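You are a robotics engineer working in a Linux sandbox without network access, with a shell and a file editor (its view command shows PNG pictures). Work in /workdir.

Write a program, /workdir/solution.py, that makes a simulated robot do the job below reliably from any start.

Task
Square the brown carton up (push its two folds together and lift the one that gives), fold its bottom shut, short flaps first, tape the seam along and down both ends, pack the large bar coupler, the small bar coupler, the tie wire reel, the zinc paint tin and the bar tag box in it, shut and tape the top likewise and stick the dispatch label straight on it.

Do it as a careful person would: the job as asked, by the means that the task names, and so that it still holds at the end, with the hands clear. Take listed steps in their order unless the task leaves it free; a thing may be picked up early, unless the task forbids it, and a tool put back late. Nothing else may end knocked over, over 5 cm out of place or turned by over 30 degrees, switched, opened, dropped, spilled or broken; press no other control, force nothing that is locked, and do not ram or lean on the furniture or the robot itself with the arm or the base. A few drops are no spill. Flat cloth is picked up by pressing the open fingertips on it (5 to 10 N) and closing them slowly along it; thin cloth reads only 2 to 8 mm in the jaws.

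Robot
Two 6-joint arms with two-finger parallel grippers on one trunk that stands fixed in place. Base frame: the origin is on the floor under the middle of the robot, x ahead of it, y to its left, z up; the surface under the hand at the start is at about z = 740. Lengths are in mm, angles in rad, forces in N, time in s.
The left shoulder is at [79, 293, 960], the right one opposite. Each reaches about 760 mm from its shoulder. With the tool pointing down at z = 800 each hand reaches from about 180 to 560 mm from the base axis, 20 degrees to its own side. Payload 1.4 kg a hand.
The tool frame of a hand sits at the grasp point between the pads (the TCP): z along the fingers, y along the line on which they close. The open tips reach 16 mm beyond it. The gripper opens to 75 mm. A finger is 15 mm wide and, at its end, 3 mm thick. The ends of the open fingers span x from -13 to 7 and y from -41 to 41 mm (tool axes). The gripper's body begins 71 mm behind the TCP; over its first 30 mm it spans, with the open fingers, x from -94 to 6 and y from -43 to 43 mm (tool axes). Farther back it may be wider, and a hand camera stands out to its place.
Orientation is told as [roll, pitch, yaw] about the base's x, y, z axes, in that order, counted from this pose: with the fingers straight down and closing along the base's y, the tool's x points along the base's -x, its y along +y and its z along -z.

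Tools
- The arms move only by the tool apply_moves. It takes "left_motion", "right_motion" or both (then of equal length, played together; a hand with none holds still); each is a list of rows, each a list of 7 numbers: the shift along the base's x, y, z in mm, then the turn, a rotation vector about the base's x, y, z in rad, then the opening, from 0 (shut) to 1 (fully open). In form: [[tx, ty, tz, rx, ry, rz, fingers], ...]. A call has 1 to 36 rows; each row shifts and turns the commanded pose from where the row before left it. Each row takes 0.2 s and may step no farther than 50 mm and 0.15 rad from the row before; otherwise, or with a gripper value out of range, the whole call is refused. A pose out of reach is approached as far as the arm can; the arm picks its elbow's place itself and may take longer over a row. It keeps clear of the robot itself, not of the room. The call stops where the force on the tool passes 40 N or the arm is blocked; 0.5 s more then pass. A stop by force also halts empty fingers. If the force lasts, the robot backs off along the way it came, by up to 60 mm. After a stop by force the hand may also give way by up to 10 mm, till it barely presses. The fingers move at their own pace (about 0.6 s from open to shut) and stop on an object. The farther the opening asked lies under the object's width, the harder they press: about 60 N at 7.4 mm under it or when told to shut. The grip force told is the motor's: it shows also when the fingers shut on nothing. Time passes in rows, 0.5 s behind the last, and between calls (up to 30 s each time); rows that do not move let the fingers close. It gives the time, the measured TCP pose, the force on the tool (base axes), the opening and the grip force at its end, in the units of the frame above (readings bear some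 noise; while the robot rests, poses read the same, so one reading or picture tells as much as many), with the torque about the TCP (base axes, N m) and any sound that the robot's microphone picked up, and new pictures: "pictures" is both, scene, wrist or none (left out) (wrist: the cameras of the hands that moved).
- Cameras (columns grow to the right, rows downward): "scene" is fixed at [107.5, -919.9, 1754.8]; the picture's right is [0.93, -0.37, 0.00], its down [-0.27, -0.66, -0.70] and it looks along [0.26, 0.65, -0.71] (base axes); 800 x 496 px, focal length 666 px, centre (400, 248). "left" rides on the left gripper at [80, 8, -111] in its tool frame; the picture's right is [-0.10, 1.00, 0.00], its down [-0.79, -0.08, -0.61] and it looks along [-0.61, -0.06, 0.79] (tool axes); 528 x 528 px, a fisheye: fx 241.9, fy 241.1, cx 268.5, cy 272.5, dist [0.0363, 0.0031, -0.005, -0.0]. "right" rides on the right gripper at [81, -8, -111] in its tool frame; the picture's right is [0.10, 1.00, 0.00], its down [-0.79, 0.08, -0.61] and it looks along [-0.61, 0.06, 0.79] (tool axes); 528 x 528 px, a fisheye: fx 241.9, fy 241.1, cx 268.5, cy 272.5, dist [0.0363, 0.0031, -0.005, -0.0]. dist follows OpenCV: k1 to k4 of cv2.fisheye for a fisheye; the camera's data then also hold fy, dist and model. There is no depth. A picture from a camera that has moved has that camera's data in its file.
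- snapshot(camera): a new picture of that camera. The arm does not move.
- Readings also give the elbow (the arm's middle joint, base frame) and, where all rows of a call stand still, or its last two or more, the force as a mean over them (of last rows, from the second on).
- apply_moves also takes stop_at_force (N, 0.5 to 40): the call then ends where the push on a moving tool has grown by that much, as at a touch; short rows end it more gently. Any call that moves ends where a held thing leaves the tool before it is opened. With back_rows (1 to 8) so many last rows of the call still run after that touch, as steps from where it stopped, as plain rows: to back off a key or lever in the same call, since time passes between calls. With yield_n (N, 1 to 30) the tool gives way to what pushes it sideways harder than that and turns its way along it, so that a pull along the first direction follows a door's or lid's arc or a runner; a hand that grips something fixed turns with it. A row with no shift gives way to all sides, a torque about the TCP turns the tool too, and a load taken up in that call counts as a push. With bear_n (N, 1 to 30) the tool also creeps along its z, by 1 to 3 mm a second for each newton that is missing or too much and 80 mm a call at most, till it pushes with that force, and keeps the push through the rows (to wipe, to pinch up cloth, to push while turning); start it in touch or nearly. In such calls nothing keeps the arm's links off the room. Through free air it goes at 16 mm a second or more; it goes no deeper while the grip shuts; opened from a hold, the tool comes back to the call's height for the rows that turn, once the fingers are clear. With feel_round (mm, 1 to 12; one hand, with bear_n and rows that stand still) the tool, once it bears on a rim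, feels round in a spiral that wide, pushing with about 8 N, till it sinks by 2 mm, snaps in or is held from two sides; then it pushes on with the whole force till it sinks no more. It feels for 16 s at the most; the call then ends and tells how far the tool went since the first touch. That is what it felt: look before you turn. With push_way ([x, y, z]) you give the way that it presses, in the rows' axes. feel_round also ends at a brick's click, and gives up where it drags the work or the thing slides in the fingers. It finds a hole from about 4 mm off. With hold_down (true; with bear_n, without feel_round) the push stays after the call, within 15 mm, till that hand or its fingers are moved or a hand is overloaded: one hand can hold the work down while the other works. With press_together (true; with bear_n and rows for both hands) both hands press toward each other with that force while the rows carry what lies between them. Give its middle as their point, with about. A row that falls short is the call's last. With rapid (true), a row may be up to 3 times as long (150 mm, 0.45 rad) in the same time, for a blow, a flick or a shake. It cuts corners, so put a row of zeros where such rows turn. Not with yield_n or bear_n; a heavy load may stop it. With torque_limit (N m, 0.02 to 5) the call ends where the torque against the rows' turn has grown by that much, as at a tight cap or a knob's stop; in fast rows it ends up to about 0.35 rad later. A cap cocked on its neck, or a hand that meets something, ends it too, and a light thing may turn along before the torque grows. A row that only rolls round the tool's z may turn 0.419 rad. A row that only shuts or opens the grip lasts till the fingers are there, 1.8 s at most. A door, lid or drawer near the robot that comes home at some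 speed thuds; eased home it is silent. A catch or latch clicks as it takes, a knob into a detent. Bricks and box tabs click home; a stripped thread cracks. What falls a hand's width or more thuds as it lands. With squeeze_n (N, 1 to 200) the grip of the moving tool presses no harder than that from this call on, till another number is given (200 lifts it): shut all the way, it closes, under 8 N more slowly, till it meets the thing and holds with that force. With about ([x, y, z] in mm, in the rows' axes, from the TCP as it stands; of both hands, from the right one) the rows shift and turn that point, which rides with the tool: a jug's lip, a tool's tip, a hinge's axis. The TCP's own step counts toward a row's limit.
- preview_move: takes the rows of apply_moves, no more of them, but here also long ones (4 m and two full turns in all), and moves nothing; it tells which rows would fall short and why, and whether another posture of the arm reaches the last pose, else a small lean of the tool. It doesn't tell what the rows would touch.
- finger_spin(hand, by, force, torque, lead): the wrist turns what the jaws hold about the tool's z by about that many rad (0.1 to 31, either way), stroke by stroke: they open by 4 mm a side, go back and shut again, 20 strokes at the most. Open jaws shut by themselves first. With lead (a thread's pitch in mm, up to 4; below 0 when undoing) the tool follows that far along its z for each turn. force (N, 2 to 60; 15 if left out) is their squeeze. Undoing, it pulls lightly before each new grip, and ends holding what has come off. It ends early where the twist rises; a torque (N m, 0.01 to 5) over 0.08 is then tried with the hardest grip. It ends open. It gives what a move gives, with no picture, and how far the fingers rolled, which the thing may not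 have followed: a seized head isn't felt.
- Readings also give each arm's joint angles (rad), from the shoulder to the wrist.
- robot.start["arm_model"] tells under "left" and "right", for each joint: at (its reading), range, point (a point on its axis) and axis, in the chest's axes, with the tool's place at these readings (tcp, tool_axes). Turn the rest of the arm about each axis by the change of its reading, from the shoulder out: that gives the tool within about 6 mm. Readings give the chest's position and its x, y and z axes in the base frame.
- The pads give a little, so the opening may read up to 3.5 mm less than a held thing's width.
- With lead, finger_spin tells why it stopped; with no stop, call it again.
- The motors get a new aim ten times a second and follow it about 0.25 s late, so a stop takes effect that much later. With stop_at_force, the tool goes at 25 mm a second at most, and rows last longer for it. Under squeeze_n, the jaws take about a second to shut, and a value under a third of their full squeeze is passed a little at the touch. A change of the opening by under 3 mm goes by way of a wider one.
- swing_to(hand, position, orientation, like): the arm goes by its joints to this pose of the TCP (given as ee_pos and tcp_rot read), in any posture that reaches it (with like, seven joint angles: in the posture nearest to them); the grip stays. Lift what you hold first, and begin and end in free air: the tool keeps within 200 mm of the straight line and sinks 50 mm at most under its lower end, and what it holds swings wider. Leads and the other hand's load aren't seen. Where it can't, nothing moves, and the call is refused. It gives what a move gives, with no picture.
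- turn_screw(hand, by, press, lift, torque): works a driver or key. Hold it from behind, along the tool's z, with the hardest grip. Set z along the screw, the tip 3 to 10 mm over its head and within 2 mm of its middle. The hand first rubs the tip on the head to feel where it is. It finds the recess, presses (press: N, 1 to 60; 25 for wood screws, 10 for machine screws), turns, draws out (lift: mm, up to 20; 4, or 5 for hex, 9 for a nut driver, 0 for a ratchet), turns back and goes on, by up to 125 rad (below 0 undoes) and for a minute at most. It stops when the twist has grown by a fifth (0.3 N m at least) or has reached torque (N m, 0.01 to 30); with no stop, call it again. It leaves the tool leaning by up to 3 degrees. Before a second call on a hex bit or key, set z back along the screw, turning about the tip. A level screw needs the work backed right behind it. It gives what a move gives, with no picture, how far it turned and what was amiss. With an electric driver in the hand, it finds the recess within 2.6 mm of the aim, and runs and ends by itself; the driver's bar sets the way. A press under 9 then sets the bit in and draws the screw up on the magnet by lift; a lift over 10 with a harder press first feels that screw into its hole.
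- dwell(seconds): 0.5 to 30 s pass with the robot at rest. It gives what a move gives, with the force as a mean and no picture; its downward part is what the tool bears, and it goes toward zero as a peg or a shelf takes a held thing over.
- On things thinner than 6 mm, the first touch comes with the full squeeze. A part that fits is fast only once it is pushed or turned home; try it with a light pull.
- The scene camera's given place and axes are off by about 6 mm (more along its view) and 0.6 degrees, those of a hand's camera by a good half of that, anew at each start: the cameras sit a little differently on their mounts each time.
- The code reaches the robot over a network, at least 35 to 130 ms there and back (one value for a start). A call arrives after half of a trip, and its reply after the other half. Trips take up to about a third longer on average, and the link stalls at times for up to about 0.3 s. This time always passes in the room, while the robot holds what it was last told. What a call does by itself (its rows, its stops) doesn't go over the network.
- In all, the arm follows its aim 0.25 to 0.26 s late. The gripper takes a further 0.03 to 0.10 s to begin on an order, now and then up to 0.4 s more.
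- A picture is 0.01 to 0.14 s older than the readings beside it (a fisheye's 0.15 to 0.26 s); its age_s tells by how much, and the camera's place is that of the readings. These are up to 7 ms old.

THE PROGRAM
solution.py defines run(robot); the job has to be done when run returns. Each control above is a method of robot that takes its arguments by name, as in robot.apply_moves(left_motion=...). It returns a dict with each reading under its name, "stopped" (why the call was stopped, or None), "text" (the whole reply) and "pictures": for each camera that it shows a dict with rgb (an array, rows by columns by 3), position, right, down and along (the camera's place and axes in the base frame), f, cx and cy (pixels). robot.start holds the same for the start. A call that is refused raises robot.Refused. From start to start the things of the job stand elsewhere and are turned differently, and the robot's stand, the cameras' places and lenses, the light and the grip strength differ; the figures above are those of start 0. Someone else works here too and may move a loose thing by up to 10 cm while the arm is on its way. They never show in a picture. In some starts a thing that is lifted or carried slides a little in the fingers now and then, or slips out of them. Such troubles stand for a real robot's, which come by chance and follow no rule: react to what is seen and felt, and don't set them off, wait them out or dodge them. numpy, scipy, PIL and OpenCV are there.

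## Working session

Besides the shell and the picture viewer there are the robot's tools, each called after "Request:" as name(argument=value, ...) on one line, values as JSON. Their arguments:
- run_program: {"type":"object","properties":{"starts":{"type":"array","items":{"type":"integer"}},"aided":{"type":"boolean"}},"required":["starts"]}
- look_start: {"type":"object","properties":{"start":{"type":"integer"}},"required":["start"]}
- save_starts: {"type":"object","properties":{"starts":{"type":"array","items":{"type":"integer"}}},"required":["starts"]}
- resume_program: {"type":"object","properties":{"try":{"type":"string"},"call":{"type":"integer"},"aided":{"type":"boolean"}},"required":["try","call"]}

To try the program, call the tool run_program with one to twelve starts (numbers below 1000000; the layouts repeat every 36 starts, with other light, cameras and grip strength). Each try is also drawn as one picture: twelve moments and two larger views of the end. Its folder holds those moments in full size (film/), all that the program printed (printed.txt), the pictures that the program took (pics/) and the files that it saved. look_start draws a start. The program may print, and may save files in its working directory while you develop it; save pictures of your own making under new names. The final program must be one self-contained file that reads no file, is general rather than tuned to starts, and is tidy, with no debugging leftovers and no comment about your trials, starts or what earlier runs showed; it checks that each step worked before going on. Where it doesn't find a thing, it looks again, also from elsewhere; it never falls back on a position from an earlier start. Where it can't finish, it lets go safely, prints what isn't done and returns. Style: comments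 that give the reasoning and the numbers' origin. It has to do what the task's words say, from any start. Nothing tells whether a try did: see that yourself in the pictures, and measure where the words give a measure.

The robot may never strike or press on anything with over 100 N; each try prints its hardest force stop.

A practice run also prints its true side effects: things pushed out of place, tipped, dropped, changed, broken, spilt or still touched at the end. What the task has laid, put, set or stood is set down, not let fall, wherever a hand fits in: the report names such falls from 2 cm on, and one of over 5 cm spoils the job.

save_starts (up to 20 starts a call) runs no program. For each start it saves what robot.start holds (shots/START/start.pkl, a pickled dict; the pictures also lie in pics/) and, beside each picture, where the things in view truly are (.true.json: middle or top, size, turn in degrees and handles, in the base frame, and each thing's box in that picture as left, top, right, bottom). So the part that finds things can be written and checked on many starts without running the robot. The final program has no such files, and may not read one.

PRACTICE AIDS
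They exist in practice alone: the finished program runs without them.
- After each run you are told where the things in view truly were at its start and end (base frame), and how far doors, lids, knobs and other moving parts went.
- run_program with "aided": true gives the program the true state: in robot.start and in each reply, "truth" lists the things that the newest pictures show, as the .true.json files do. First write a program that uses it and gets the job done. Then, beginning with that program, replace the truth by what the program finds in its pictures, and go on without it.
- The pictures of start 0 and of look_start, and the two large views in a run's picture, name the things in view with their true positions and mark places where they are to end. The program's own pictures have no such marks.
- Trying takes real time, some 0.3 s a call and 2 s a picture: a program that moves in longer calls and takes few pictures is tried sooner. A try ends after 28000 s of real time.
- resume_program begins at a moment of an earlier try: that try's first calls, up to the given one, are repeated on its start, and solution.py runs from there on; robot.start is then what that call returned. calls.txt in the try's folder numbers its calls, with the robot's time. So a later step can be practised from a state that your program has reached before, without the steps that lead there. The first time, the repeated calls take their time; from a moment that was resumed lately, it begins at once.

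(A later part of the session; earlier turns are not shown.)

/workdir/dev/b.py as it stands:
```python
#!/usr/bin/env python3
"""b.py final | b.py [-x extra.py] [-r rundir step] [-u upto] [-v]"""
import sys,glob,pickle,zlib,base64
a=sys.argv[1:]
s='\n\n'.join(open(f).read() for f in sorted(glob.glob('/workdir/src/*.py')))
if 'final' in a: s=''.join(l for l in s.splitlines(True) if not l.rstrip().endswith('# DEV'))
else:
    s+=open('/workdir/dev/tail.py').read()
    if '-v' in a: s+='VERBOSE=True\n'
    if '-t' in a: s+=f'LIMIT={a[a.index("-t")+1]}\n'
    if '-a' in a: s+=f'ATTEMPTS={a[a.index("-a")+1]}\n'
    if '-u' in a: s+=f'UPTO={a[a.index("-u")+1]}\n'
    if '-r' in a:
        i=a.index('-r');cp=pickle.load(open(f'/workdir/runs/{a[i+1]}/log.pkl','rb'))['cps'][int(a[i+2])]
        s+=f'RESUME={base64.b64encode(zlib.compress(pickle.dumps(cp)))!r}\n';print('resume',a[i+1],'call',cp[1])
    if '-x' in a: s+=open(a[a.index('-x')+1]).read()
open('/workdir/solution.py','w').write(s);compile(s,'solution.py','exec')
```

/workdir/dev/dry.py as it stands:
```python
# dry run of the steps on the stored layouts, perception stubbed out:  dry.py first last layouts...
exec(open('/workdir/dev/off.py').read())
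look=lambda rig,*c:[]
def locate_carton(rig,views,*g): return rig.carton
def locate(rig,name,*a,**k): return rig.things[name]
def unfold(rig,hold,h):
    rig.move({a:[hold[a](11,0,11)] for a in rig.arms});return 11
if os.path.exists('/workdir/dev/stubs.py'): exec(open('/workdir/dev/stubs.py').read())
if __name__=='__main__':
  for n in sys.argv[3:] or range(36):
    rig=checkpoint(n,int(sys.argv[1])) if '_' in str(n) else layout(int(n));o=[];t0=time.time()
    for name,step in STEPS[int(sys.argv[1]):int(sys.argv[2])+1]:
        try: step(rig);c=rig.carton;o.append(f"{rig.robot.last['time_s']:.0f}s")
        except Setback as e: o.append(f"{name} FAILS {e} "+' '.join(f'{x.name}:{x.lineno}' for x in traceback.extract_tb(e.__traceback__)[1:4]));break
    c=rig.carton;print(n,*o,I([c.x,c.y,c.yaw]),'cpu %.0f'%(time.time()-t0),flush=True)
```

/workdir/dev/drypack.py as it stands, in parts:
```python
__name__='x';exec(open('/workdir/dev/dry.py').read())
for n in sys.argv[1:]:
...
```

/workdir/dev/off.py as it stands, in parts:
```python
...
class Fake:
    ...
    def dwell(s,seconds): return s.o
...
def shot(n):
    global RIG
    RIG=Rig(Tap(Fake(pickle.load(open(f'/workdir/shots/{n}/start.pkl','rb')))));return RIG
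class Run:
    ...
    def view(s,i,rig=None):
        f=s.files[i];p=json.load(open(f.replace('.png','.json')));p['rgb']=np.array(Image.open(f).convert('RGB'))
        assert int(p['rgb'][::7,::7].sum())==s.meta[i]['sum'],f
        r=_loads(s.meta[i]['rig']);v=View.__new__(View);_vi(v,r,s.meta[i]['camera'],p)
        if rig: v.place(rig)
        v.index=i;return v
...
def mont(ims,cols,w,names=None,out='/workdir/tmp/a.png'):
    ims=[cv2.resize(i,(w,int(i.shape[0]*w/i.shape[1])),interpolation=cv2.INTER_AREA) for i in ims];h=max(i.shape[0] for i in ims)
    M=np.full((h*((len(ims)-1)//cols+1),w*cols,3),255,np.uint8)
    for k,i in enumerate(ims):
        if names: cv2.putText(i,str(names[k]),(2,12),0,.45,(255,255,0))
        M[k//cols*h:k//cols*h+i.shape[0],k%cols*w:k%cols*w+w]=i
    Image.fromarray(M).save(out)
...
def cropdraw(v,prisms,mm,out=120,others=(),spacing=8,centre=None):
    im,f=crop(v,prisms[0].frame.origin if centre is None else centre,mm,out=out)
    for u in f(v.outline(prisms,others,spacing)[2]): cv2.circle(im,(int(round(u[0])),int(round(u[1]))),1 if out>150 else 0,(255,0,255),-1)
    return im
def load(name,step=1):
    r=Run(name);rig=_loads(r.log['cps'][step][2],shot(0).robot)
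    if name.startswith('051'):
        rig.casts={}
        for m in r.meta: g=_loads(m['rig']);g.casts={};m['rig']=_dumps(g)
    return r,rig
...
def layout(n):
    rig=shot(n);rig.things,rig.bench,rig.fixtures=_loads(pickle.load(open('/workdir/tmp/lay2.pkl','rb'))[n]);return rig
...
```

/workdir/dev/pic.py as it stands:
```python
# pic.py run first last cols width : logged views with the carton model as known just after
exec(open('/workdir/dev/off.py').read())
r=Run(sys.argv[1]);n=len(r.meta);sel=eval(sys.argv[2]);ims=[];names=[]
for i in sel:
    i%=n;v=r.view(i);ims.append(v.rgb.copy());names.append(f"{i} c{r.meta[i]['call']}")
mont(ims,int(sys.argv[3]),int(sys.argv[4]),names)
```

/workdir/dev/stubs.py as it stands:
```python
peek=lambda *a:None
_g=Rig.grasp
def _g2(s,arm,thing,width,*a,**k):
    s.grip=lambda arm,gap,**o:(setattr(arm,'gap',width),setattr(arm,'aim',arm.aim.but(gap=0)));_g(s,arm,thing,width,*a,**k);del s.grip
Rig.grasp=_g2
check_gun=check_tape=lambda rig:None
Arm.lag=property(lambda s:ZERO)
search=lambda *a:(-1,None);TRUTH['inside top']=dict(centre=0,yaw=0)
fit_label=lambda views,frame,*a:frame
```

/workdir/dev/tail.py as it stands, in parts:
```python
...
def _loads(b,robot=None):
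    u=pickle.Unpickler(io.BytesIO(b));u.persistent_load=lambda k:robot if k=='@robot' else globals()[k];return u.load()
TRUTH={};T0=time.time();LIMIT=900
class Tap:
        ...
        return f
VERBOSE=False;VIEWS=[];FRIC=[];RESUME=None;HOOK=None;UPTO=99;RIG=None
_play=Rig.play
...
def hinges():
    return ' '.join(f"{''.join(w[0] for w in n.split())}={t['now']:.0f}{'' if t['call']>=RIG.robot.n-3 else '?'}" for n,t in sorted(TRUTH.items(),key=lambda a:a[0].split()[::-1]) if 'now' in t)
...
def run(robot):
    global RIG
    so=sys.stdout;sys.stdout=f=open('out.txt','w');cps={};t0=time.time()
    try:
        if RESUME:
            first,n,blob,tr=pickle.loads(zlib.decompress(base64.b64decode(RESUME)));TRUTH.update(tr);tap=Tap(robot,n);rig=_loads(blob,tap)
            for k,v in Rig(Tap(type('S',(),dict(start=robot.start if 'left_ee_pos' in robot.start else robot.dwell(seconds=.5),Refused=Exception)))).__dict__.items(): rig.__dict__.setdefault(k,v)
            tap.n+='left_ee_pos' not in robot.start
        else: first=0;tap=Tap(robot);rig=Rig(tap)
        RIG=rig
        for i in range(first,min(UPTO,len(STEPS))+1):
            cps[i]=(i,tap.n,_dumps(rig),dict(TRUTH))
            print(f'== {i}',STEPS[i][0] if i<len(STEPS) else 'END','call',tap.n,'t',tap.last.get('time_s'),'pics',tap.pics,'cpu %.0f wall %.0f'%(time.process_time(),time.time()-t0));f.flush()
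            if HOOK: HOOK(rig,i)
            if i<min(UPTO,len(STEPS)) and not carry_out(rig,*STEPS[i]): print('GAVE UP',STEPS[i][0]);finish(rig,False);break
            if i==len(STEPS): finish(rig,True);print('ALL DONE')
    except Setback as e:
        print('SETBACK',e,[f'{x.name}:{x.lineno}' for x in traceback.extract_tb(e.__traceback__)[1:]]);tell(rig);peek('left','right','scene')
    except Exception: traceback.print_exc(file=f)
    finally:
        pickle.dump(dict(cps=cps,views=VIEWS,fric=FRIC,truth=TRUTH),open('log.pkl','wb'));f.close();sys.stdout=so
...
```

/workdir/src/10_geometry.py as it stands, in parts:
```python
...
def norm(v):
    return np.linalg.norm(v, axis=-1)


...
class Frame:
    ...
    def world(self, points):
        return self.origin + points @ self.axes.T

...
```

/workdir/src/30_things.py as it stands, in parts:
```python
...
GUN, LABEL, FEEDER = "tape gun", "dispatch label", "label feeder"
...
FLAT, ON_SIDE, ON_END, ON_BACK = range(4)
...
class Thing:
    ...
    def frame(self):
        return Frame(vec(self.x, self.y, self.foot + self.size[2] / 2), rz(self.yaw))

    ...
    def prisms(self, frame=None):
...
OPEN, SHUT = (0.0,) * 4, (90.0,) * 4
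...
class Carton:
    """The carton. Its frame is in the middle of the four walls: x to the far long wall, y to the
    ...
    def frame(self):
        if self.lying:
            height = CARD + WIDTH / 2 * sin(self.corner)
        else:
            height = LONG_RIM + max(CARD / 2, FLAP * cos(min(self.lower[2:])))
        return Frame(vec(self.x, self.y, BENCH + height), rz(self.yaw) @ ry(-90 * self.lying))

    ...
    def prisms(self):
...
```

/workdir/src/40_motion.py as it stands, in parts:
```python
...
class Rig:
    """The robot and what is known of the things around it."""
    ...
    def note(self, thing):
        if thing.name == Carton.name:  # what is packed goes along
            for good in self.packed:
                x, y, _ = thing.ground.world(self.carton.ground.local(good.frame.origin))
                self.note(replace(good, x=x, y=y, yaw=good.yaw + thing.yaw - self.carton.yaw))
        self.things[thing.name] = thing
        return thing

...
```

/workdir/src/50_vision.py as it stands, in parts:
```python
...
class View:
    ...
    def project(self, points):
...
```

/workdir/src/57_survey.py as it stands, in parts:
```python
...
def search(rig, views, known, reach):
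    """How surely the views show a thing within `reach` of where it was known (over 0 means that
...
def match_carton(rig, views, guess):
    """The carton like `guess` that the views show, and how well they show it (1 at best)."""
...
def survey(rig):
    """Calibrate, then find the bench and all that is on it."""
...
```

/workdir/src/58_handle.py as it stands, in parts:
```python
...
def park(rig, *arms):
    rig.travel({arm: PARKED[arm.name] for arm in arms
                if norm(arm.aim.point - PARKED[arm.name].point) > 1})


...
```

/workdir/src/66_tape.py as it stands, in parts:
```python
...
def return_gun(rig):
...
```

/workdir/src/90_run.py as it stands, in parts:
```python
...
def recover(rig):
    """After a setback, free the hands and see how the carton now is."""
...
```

```bash
cd /workdir; cat > tmp/t.py <<'EOF'
exec(open('/workdir/dev/off.py').read())
r=Run('080_start0')
print([(i,m['camera'][0],m['call']) for i,m in enumerate(r.meta)][62:80])
RIG=rig=r.rig(72); rig.fallen=[GUN]
vs=[r.view(i,rig) for i in (69,70,71)]
g=rig.things[GUN];print(g)
TRUTH.update(r.meta[71]['truth'])
for lie in (FLAT,ON_BACK): print(search(rig,vs,replace(g,lie=lie),300))
print(TRUTH[GUN])
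r=Run('080_start1')
for i,m in enumerate(r.meta):
    if m['call']>360 and m['call']<400 and m['camera']=='scene' and r.meta[i-1]['camera']=='right':
        RIG=rig=r.rig(i);rig.fallen=[];TRUTH.update(m['truth']);t=time.time();match_carton(rig,[r.view(j,rig) for j in (i-2,i-1,i)],rig.carton);print(hinges(),time.time()-t)
rig=shot(5)
try: survey(rig)
except Setback as e: print(e)
EOF
python3 tmp/t.py 2>&1 | cut -c1-220 | tail -30
cat > tmp/t2.py <<'EOF'
__name__='x';exec(open('/workdir/dev/dry.py').read())
rig=layout(0);rig.note(Carton(440,-137,6,False,90,SHUT));rig.gun_home=rig.things[GUN];rig.note(replace(rig.things[GUN],lie=ON_BACK,x=330,y=-480,yaw=-30));park(rig,*rig.arms)
return_gun(rig);print(rig.things[GUN],rig.robot.last['time_s'])
EOF
python3 tmp/t2.py;grep -v "^  " tmp/dry_a.txt | cut -c1-200
```

```text
[(62, 'r', 117), (63, 'l', 124), (64, 's', 125), (65, 'r', 126), (66, 'l', 130), (67, 'r', 131), (68, 's', 132), (69, 's', 139), (70, 'l', 140), (71, 'r', 141), (72, 's', 142), (73, 'l', 143), (74, 'r', 144), (75, 's', 1
Thing(name='tape gun', x=np.float64(424.01592687172894), y=np.float64(-356.1583321737685), yaw=47.102768077647546, foot=740.0, lie=0)
  search tape gun 0 740 0.13 358,-470 -> 0.00 424,-356,47 true 
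(-0.55, Thing(name='tape gun', x=np.float64(424.01592687172894), y=np.float64(-356.1583321737685), yaw=47.102768077647546, foot=740.0, lie=0))
  search tape gun 3 740 0.13 358,-470 -> 0.00 424,-356,47 true 
(-0.55, Thing(name='tape gun', x=np.float64(424.01592687172894), y=np.float64(-356.1583321737685), yaw=47.102768077647546, foot=740.0, lie=3))
Traceback (most recent call last):
  File "/workdir/tmp/t.py", line 9, in <module>
    print(TRUTH[GUN])
          ~~~~~^^^^^
KeyError: 'tape gun'
  gun 56
  grasp tape gun 20.0 of 20
  grasp tape gun 20.0 of 20
  grasp tape gun 20.0 of 20
  gun back 0,0
Thing(name='tape gun', x=np.float64(416.69733871643206), y=np.float64(-553.2183255884127), yaw=np.float64(9.550495257453747), foot=740.0, lie=0) 68.8
0 24s 38s 74s 185s 216s 275s 321s 366s 416s 464s 500s 613s 654s 701s 460,-137,6 cpu 35
1 45s 60s 96s 208s 239s 286s 334s 359s 380s 426s 461s 579s 618s 666s 430,-145,10 cpu 35
```

```bash
cd /workdir; python3 dev/pic.py 080_start0 "[72,67]" 2 700; uptime
```

```text
 10:51:54 up  9:04,  0 users,  load average: 1.33, 0.63, 0.49
```

View /workdir/tmp/a.png

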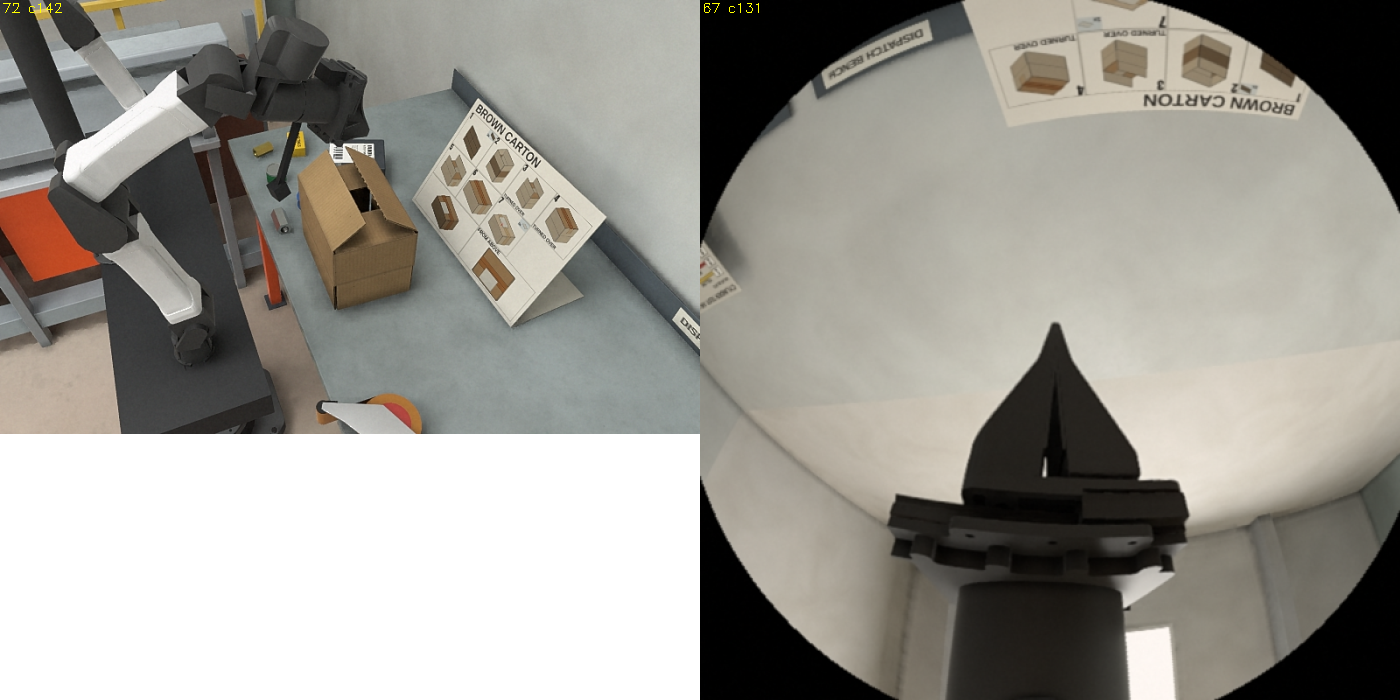

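```bash
cd /workdir; sed -i '/^print(TRUTH\[GUN\])/d' tmp/t.py; python3 tmp/t.py 2>&1 | cut -c1-160 | tail -n +7 | tail -30
python3 - <<'EOF'
s=open('/workdir/dev/b.py').read()
a=s.index("    if '-r' in a:");b=s.index("    if '-x' in a:")
s=s[:a]+'''    for i in [i for i,x in enumerate(a) if x in('-r','-m')]:  # -r run step | -m run view step
        L=pickle.load(open(f'/workdir/runs/{a[i+1]}/log.pkl','rb'))
        if a[i]=='-r': cp=L['cps'][int(a[i+2])]
        else: m=L['views'][int(a[i+2])];cp=(int(a[i+3]),m['call'],m['rig'],m['truth'])
        s+=f'RESUMES.append(({a[i]=="-m"},{base64.b64encode(zlib.compress(pickle.dumps(cp)))!r}))\\n';print('resume',a[i+1],'call',cp[1])
'''+s[b:]
open('/workdir/dev/b.py','w').write(s)
s=open('/workdir/dev/tail.py').read()
s=s.replace('RESUME=None;','RESUMES=[];')
a=s.index("        if RESUME:");b=s.index("        else: first=0")
s=s[:a]+'''        broken=False
        if RESUMES and robot.start.get('time_s',1)>0:
            now=robot.start if 'left_ee_pos' in robot.start else robot.dwell(seconds=.5);fresh=Rig(Tap(type('S',(),dict(start=now,Refused=Exception))))
            broken,(first,n,blob,tr)=min([(b,pickle.loads(zlib.decompress(base64.b64decode(r)))) for b,r in RESUMES],key=lambda c:sum(norm(a.read-b.read) for a,b in zip(_loads(c[1][2]).arms,fresh.arms)))
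            TRUTH.update(tr);tap=Tap(robot,n);rig=_loads(blob,tap)
            for k,v in fresh.__dict__.items(): rig.__dict__.setdefault(k,v)
            tap.n+='left_ee_pos' not in robot.start
'''+s[b:]
s=s.replace("            if HOOK: HOOK(rig,i)\n","            if HOOK: HOOK(rig,i)\n            if broken and i==first: recover(rig)\n")
open('/workdir/dev/tail.py','w').write(s)
EOF
cat runs/080_start0/out.txt | grep -n "search tape" | head -3
```

```text
  match 0.92 0.94 332 409,-149,7,92,-8,36
bbf=90 fbf=90 lbf=90 rbf=90 btf=-7 ftf=36 ltf=93 rtf=95 bw=92 lw=88 rw=88 0.922435998916626
  match 0.81 0.97 230 408,-151,7,91,-8,34
bbf=90 fbf=90 lbf=90 rbf=90 btf=-7 ftf=35 ltf=93 rtf=84 bw=92 lw=88 rw=88 0.7901818752288818
  match 0.88 0.90 432 411,-151,7,91,42,32
bbf=90 fbf=90 lbf=90 rbf=90 btf=41 ftf=30 ltf=93 rtf=87 bw=90 lw=90 rw=88 1.1647918224334717
the views of the carton do not agree
2:  search tape gun 0.45 423,-548 -> 0.85 419,-552,10 true 
42:  search tape gun 0.62 423,-557 -> 0.82 419,-555,10 true 
```

```bash
cd /workdir; python3 - <<'EOF'
s=open('/workdir/dev/b.py').read()
s=s.replace("    if '-u' in a:","    if '-s' in a: s+=f'SPAN={a[a.index(\"-s\")+1]}\\n'\n    if '-u' in a:")
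open('/workdir/dev/b.py','w').write(s)
s=open('/workdir/dev/tail.py').read()
s=s.replace('UPTO=99;','UPTO=SPAN=99;').replace("    global RIG\n    so=","    global RIG,UPTO\n    so=").replace("            TRUTH.update(tr);tap","            UPTO=min(UPTO,first+SPAN);TRUTH.update(tr);tap")
open('/workdir/dev/tail.py','w').write(s)
EOF
python3 dev/b.py -t 3500 -a 4 -s 1 -m 080_start0 68 4; grep -v "^  " tmp/dry_a.txt | cut -c1-200
```

```text
resume 080_start0 call 132
0 24s 38s 74s 185s 216s 275s 321s 366s 416s 464s 500s 613s 654s 701s 460,-137,6 cpu 35
1 45s 60s 96s 208s 239s 286s 334s 359s 380s 426s 461s 579s 618s 666s 430,-145,10 cpu 35
2 24s 39s 74s 183s 214s 263s 313s 334s 382s 426s 461s 578s 615s 661s 460,-137,6 cpu 29
```

Request:
resume_program(try="080_start0", call=132, aided=true)

```text
start 0: the program ran to its end; ended at 258 s after 33 calls; force stops 0; side effects: none; picture: runs/081_start0/film.png
truly, at the start (base frame, mm): brown carton middle [412.0, -123.0, 742.0], turned -85.0 degrees; large bar coupler middle [316.0, 50.0, 756.0], turned 179.0 degrees; brown carton inside top [367.0, -127.0, 828.0], turned -85.0 degrees; small bar coupler middle [349.0, 333.0, 753.0], turned -74.0 degrees; tie wire reel middle [401.0, 97.0, 755.0], turned 152.0 degrees; zinc paint tin middle [352.0, 212.0, 760.0], turned 169.0 degrees; bar tag box middle [441.0, 320.0, 755.0], turned -104.0 degrees; dispatch label middle [542.0, 159.0, 815.0], turned -112.0 degrees; brown carton left bottom flap middle [319.0, -96.0, 749.0], turned to 0.0 degrees (shut 90.0, open 0.0); brown carton front bottom flap middle [318.0, -131.0, 742.0], turned to 0.0 degrees (shut 90.0, open 0.0); brown carton left wall middle [409.0, -88.0, 749.0], turned to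 2.0 degrees (shut 90.0, open 0.0); brown carton left top flap middle [498.0, -81.0, 749.0], turned to 0.0 degrees (shut 90.0, open 0.0); brown carton front top flap middle [505.0, -116.0, 742.0], turned to 0.0 degrees (shut 90.0, open 0.0); label feeder middle [566.0, 149.0, 777.0], turned -112.0 degrees; brown carton back bottom flap middle [332.0, -301.0, 752.0], turned to 0.0 degrees (shut 90.0, open 0.0); brown carton back wall middle [426.0, -293.0, 752.0], turned to 178.0 degrees (shut 90.0, open 0.0)
truly, at the end (base frame, mm): brown carton middle [351.0, -113.0, 876.0], turned -92.0 degrees; large bar coupler middle [316.0, 50.0, 756.0], turned 179.0 degrees; brown carton inside top [438.0, -116.0, 921.0], turned -92.0 degrees; tie wire reel middle [401.0, 97.0, 755.0], turned 152.0 degrees; zinc paint tin middle [352.0, 212.0, 760.0], turned 169.0 degrees; dispatch label middle [542.0, 159.0, 815.0], turned -112.0 degrees; brown carton right bottom flap middle [436.0, -196.0, 924.0], turned to 88.4 degrees (shut 90.0, open 0.0); brown carton right wall middle [434.0, -239.0, 876.0], turned to 88.7 degrees (shut 90.0, open 0.0); brown carton back bottom flap middle [491.0, -121.0, 954.0], turned to 51.1 degrees (shut 90.0, open 0.0); brown carton front bottom flap middle [385.0, -114.0, 954.0], turned to 51.5 degrees (shut 90.0, open 0.0); brown carton right top flap middle [433.0, -239.0, 787.0], turned to 0.6 degrees (shut 90.0, open 0.0); brown carton back wall middle [524.0, -122.0, 876.0], turned to 91.3 degrees (shut 90.0, open 0.0); brown carton left bottom flap middle [440.0, -39.0, 924.0], turned to 88.4 degrees (shut 90.0, open 0.0); brown carton back top flap middle [524.0, -122.0, 783.0], turned to 1.3 degrees (shut 90.0, open 0.0); brown carton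 front top flap middle [352.0, -113.0, 783.0], turned to 1.8 degrees (shut 90.0, open 0.0); red tape gun middle [351.0, -561.0, 767.0], turned 116.0 degrees
truly, parts that move: brown carton left bottom flap turns from 90 (shut) to 0 (open) degrees: 0 at the start, 0 to 163 on the way, 88.4 at the end; brown carton front bottom flap turns from 90 (shut) to 0 (open) degrees: 0 at the start, -2 to 90.3 on the way, 51.5 at the end; brown carton left wall turns from 90 (shut) to 0 (open) degrees: 2 at the start, 2 to 134.5 on the way, 88.7 at the end; brown carton left top flap turns from 90 (shut) to 0 (open) degrees: 0 at the start, 0 to 0 on the way, 0 at the end; brown carton front top flap turns from 90 (shut) to 0 (open) degrees: 0 at the start, 0 to 1.8 on the way, 1.8 at the end; brown carton back bottom flap turns from 90 (shut) to 0 (open) degrees: 0 at the start, -1.6 to 90.3 on the way, 51.1 at the end; brown carton back wall turns from 90 (shut) to 0 (open) degrees: 178 at the start, 45.5 to 178 on the way, 91.3 at the end; brown carton right bottom flap turns from 90 (shut) to 0 (open) degrees: -0 at the start, -0 to 164.7 on the way, 88.4 at the end
```

```bash
cd /workdir; dev/o; grep -v "^  " tmp/dry_a.txt | grep FAIL| cut -c1-200
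```

```text
# 081_start0
== 4 tape the bottom call 132 t 213.4 pics 0 cpu 1 wall 0
  match 0.84 0.78 334 439,-117,-3,89,90,90
  match 0.86 0.84 324 438,-117,-2,89,54,50
  match 0.84 0.78 333 439,-117,-3,89,90,90
  search tape gun 0 740 0.24 368,-631 -> 0.08 369,-630,82 true 
  search tape gun 3 740 0.25 363,-631 -> 0.13 368,-632,106 true 
  search tape gun 0 740 0.11 278,-406 -> 0.00 448,-346,0 true 
  search tape gun 3 740 0.11 278,-406 -> 0.00 448,-346,0 true 
  search tape gun 0 740 0.21 358,-646 -> 0.00 448,-346,0 true 
  search tape gun 3 740 0.22 368,-646 -> 0.18 371,-648,110 true 
  search tape gun 0 740 0.24 668,-760 -> 0.14 669,-746,-0 true 
  search tape gun 3 740 0.25 668,-760 -> 0.15 669,-746,-0 true 
  search tape gun 0 740 0.32 388,-640 -> 0.29 389,-642,98 true 
  search tape gun 3 740 0.36 378,-645 -> 0.47 379,-645,117 true 
SETBACK the tape gun is not to be seen ['recover:2982', 'find_fallen:1547', 'locate:1534']
 162  l at 388,292,1240 lag -2,2,0 0,0,0 F 0,1,-0 gap 0.0
 162  r at 461,-327,1008 lag 1,1,-1 -0,0,0 F 2,-1,1 gap 0.0
      truth 438,-116,-2,90 bbf=51 fbf=52 lbf=88 rbf=88 btf=1 ftf=2 ltf=0? rtf=1 bw=91 lw=89? rw=89
10:58
5 45s 60s 95s 205s 236s 268s 314s pack the tie wire reel FAILS the right hand has no room (-6 mm at best) pack:240 take_up:225 fetch:66 460,-137,6 cpu 16
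8 square the carton up FAILS there is no place where both hands reach the folds square_up:142 slide_flat:66 184,-435,-53 cpu 21
```

```bash
cd /workdir; cat > tmp/t.py <<'EOF'
exec(open('/workdir/dev/off.py').read())
r=Run('081_start0')
print([(i,m['camera'][0]) for i,m in enumerate(r.meta)])
print(r.log['truth']['red tape gun'])
r0=Run('080_start0');print(r0.meta[55]['truth']['red tape gun'],r0.rig(55).things.get(GUN))
g=Thing(GUN,379,-645,117,lie=ON_BACK)
ims=[]
for i,m in enumerate(r.meta):
    if m['camera']=='right' and i>4:
        v=r.view(i);ims.append(v.rgb if len(ims)<3 else cropdraw(v,g.prisms(),400,400,centre=g.frame(90,0,0)))
for i,m in enumerate(r0.meta):
    if m['camera']=='right' and 110<m['call']<120:
        v=r0.view(i);g=r0.rig(i).things[GUN];ims.append(cropdraw(v,g.prisms(),400,400,centre=g.frame(90,0,0)))
mont(ims,4,350)
EOF
python3 tmp/t.py
```

```text
[(0, 'l'), (1, 'r'), (2, 's'), (3, 's'), (4, 'l'), (5, 'r'), (6, 'r'), (7, 's'), (8, 'r'), (9, 's'), (10, 'r'), (11, 's'), (12, 'r'), (13, 's'), (14, 'r'), (15, 's'), (16, 'r'), (17, 's'), (18, 'l'), (19, 'r'), (20, 's')]
{'name': 'red tape gun', 'centre': [351.0, -561.0, 767.0], 'size': [307.0, 125.0, 58.0], 'yaw': 116.0, 'tilt': 176, 'foot_top_z': [727.0, 808.0], 'handles': [[376.0, -652.0, 761.0]], 'call': 165}
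{'name': 'red tape gun', 'centre': [504.0, -521.0, 769.0], 'size': [307.0, 125.0, 58.0], 'yaw': 10.0, 'tilt': 0, 'foot_top_z': [740.0, 798.0], 'handles': [[415.0, -554.0, 769.0]], 'call': 85} Thing(name='tape gun', x=np.float64(419.29025086475673), y=np.float64(-552.4759292971496), yaw=np.float64(9.751679464159887), foot=740.0, lie=0)
```

View /workdir/tmp/a.png

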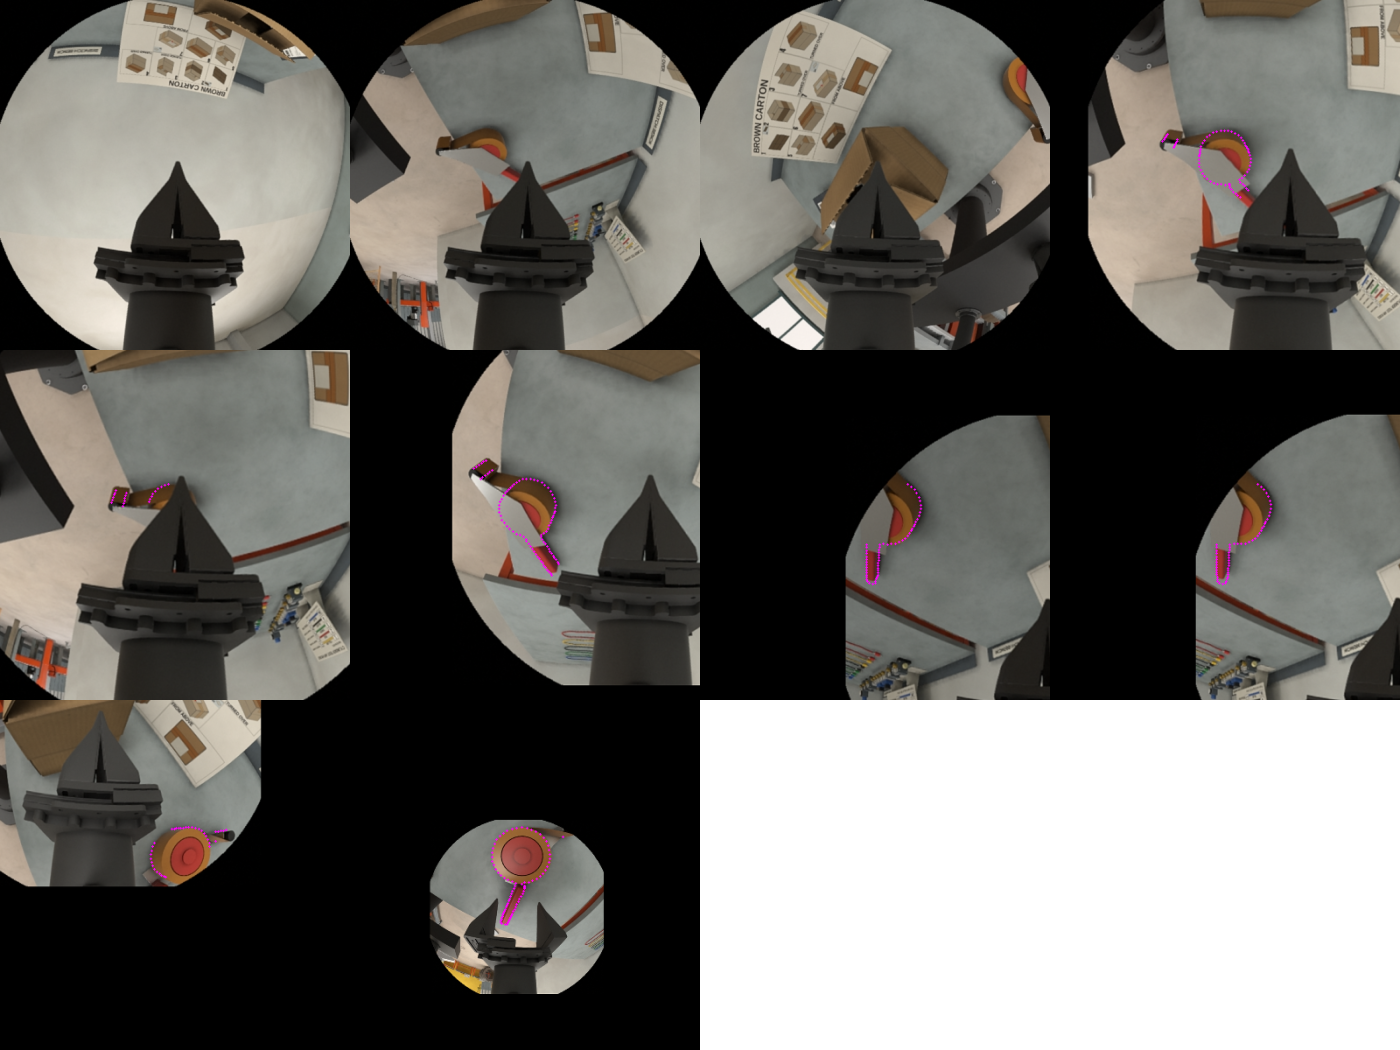

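```bash
cd /workdir; cat > tmp/t.py <<'EOF'
exec(open('/workdir/dev/off.py').read())
r=Run('081_start0')
g=Thing(GUN,378,-649,116,lie=ON_BACK)
ims=[]
for i,z in ((14,27),(6,27),(14,10)):
    v=r.view(i);X,Y=np.meshgrid(np.arange(-90,270,.33),np.arange(70,-100,-.33))
    p=g.frame.world(np.dstack([X,Y,z+(X-100)*0.06]));u=v.project(p).astype(np.float32)
    im=cv2.remap(v.rgb,u[...,0],u[...,1],cv2.INTER_CUBIC)
    for x in range(-50,251,50):
        for y in (-50,0,50): cv2.circle(im,(int((x+90)/.33),int((70-y)/.33)),2,(0,0,255),-1)
    ims.append(im)
ims.append(r.view(12).rgb[180:330,130:420])
mont(ims,2,650)
EOF
python3 tmp/t.py
```

```text
(no output)
```

View /workdir/tmp/a.png

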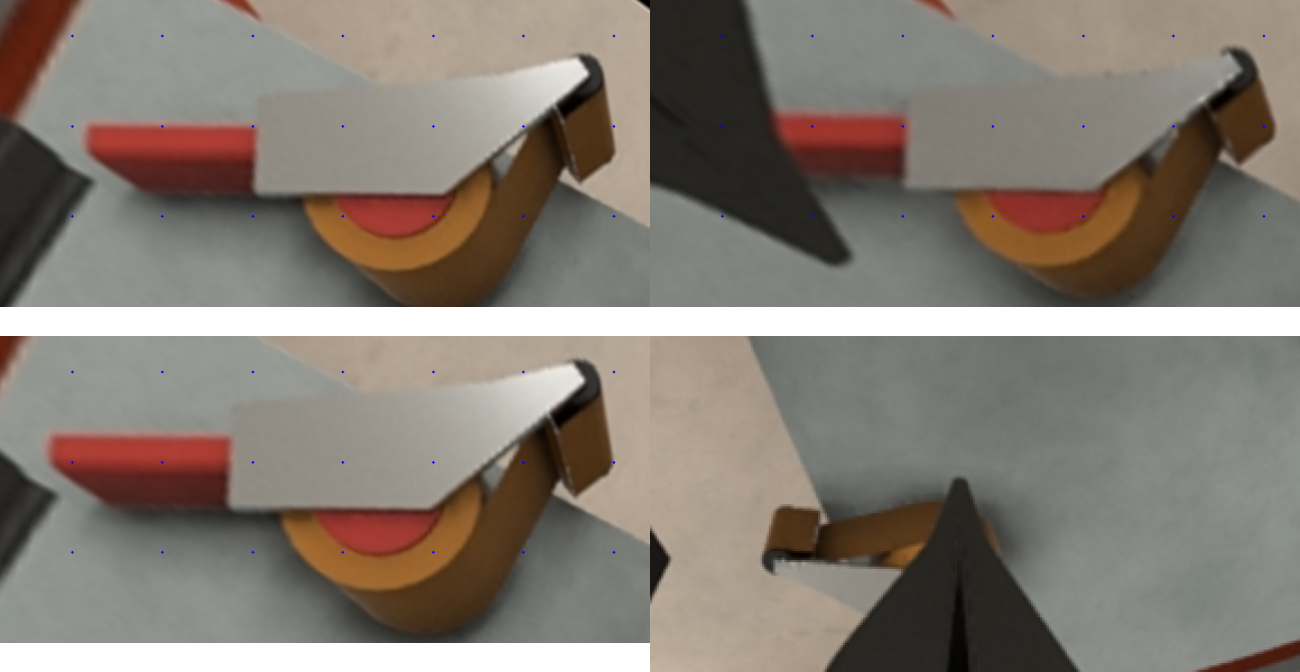

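```bash
cd /workdir; cat src/55_calibrate.py; grep -v "^  " tmp/dry_a.txt | grep FAIL| cut -c1-200
```

```text
# ---------------------------------------------------------------------------------------------
# Calibrating on the flat carton
# ---------------------------------------------------------------------------------------------

SCENE_SPREAD = vec(6, 6, 10, 0.01, 0.01, 0.01)  # the task gives 6 mm and 0.6 degrees
VIEW_SCATTER = vec(0.7, 0.7, 0.7, 0.003, 0.003, 0.003)  # play in the joints, blur of the edges
WORKPLACE = ((0, -900), (950, 550))  # all that the arms can reach, and a little more


@dataclass(frozen=True)
class Sighting:
    """The carton's frame in the frame of one view's camera, and weights for its errors."""
    view: View
    frame: Frame
    weights: np.ndarray


def spot_flat_carton(views):
    """The flat carton, to a centimetre or so: a card-coloured rectangle of its size."""
    outline = patch(10, 2 * (LONG_RIM + FLAP), LENGTH + WIDTH)
    score, x, y, yaw = Plan(views, *WORKPLACE, 6).match([(outline, "card")], range(-90, 90, 3))
    return Carton(x, y, yaw) if score > 0.45 else None


def sight(rig, view, reach):
    """Fit the carton to one view in all six degrees of freedom."""
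    frame, prisms = rig.carton.frame, rig.carton.prisms()

    def moved(x):
        new = frame.child(x[:3], rotation(x[3:]))
        return [replace(prism, frame=new.child(frame.local(prism.frame.origin),
                                               frame.axes.T @ prism.frame.axes))
                for prism in prisms]
    result = fit([view], moved, [reach] * 3 + [reach / 600] * 3, reach)
    if result.support < 0.6 or result.count < 40:
        return None
    found = frame.child(result.x[:3], rotation(result.x[3:]))
    # Neighbouring points of an edge err alike, so six of them count as one.
    loose = np.diag([1e-4] * 3 + [1.0] * 3)
    scatter = np.linalg.inv(result.information + loose) * 1.5 + np.diag(VIEW_SCATTER ** 2)
    return Sighting(view, Frame(view.frame.local(found.origin), view.frame.axes.T @ found.axes),
                    np.linalg.cholesky(np.linalg.inv(scatter)).T)


def adjust(rig, sightings):
    """Find the faults of arms and cameras with which all sightings put the carton in one place.
    It returns the sightings that then fit within three times their expected scatter."""
    if not sightings:
        return []
    carton, n = rig.carton, len(FAULT_SPREAD)
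    groups = [[s for s in sightings if s.view.camera == camera]
              for camera in ("left", "right", "scene")]

    def placed(x):
        return replace(carton, x=carton.x + x[-3], y=carton.y + x[-2], yaw=carton.yaw + x[-1])

    def residuals(x):
        cameras = []
        for i, arm in enumerate(rig.arms):
            if groups[i]:
                cameras += hand_cameras(arm, [s.view for s in groups[i]],
                                        USUAL_FAULTS + x[i * n:i * n + n])
        cameras += [s.view.given.child(x[-9:-6], rotation(x[-6:-3])) for s in groups[2]]
        frame, ordered = placed(x).frame, sum(groups, [])
        found = [camera.child(s.frame.origin, s.frame.axes) for camera, s in zip(cameras, ordered)]
        errors = np.c_[frame.local(np.array([f.origin for f in found])),
                       turn_between(frame.axes, np.array([f.axes for f in found])) @ frame.axes]
        return np.concatenate([s.weights @ error for s, error in zip(ordered, errors)])

    x = np.r_[rig.left.faults - USUAL_FAULTS, rig.right.faults - USUAL_FAULTS,
              rig.scene_faults, ZERO]
    for scale in (8, 2.5):
        x, _ = robust_step(residuals, x, np.r_[FAULT_SPREAD, FAULT_SPREAD, SCENE_SPREAD,
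                                               50, 50, 10], scale)
    rig.left.faults, rig.right.faults = USUAL_FAULTS + x[:n], USUAL_FAULTS + x[n:2 * n]
    rig.scene_faults = x[-9:-3]
    misfit = np.sqrt((residuals(x).reshape(-1, 6) ** 2).mean(1))
    rig.note(placed(x))
    return list(itertools.compress(sum(groups, []), misfit < 3))


def vantages(rig, arm, target, berth, aside=0):
    """Random aims, with their joint angles, from which the hand's camera sees the target. Given
    `aside`, they lie so far to the arm's own side of it, which keeps the two arms apart."""
    draw, aims = rig.random.uniform, []
    for _ in range(1500):
        axes = pointing(-arm.side * draw(-50, 100), draw(15, 90), draw(-150, 150))
        near = target + vec(draw(-100, 100), arm.side * draw(aside - 110, 170), draw(0, 100))
        aim = Aim(near - draw(110, 300) * axes[:, 2], axes, arm.aim.gap if arm.load else 0)
        # The fingers hide what lies far to their side of the camera's view.
        sight_line = unit(aim.tool.local(target) - HAND_BODY[-1, :3])
        if (abs(sight_line[1]) < 0.5 and -0.3 < sight_line[0] < 0.15
                and (not aside or arm.side * (aim.point - target)[1] > aside)):
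            aims.append(aim)
    q, spare = arm.solve(aims)
    good = np.flatnonzero(spare > 0.2)
    good = good[rig.gauge(arm, beside=not aside)(q[good], 0) > berth] if len(good) else good
    if not len(good):
        raise Setback(f"the {arm.name} camera cannot get a view")
    return [aims[i] for i in good], q[good]


def tour(rig, arm, count, berth):
    """Views of the carton with joint angles as unlike as can be: only then can the offsets of the
    six joints be told apart."""
    aims, q = vantages(rig, arm, rig.carton.frame.origin, berth, aside=110)
    here, weights = arm.true_joints()[0], vec(2, 2, 1.5, 1, 1.2, 0.5)
    chosen, ordered = [], []
    for _ in range(count):
        chosen.append(norm((q[:, None] - np.vstack([here, *q[chosen]])) * weights).min(1).argmax())
    while chosen:  # always on to the nearest one
        chosen.sort(key=lambda i: -np.abs(q[i] - here).max())
        here = q[chosen[-1]]
        ordered.append(aims[chosen.pop()])
    return ordered


def calibrate(rig, views):
    """Calibrate on the flat carton. It adds to `views` those that it takes."""
    # Until the things are found, keep above the tallest of them everywhere, and away from the
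    # instruction board, which stands a hand's width behind the carton.
    rig.fixtures = [block("things", Frame(BENCH * UP, np.eye(3)), (3e3, 3e3, 2 * SIZES[FEEDER][2]))]
    rig.things = {}
    carton = spot_flat_carton(views)
    if carton is None:
        rig.travel({arm: vantages(rig, arm, vec(400, 0, BENCH), 80, 110)[0][0] for arm in rig.arms})
        raise Setback("no flat carton is to be seen")
    rig.fixtures.append(block("board", rig.note(carton).ground.child((370, 0, 150)), (240, 520, 320)))
    sightings = []
    for count, berth, reach in ((4, 50, 45), (6, 20, 20)):  # the second round can go nearer
        new = []
        for aims in zip(*[tour(rig, arm, count, berth) for arm in rig.arms]):
            rig.travel(dict(zip(rig.arms, aims)), berth)
            new += look(rig, "left", "right")
        new += look(rig, "scene")
        views += new
        sightings += filter(None, (sight(rig, view, reach) for view in new))
        good = [sighting.view for sighting in adjust(rig, sightings)]
        for arm in rig.arms:  # this fails, too, if someone has moved the carton meanwhile
            fits = [view in good for view in new if view.camera == arm.name]
            if np.mean(fits) < 0.6 or not any(view in good for view in new[-3:-1]):
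                raise Setback("the views of the carton do not agree")
    for view in views:
        view.place(rig)
5 45s 60s 95s 205s 236s 268s 314s pack the tie wire reel FAILS the right hand has no room (-6 mm at best) pack:240 take_up:225 fetch:66 460,-137,6 cpu 16
8 square the carton up FAILS there is no place where both hands reach the folds square_up:142 slide_flat:66 184,-435,-53 cpu 21
```

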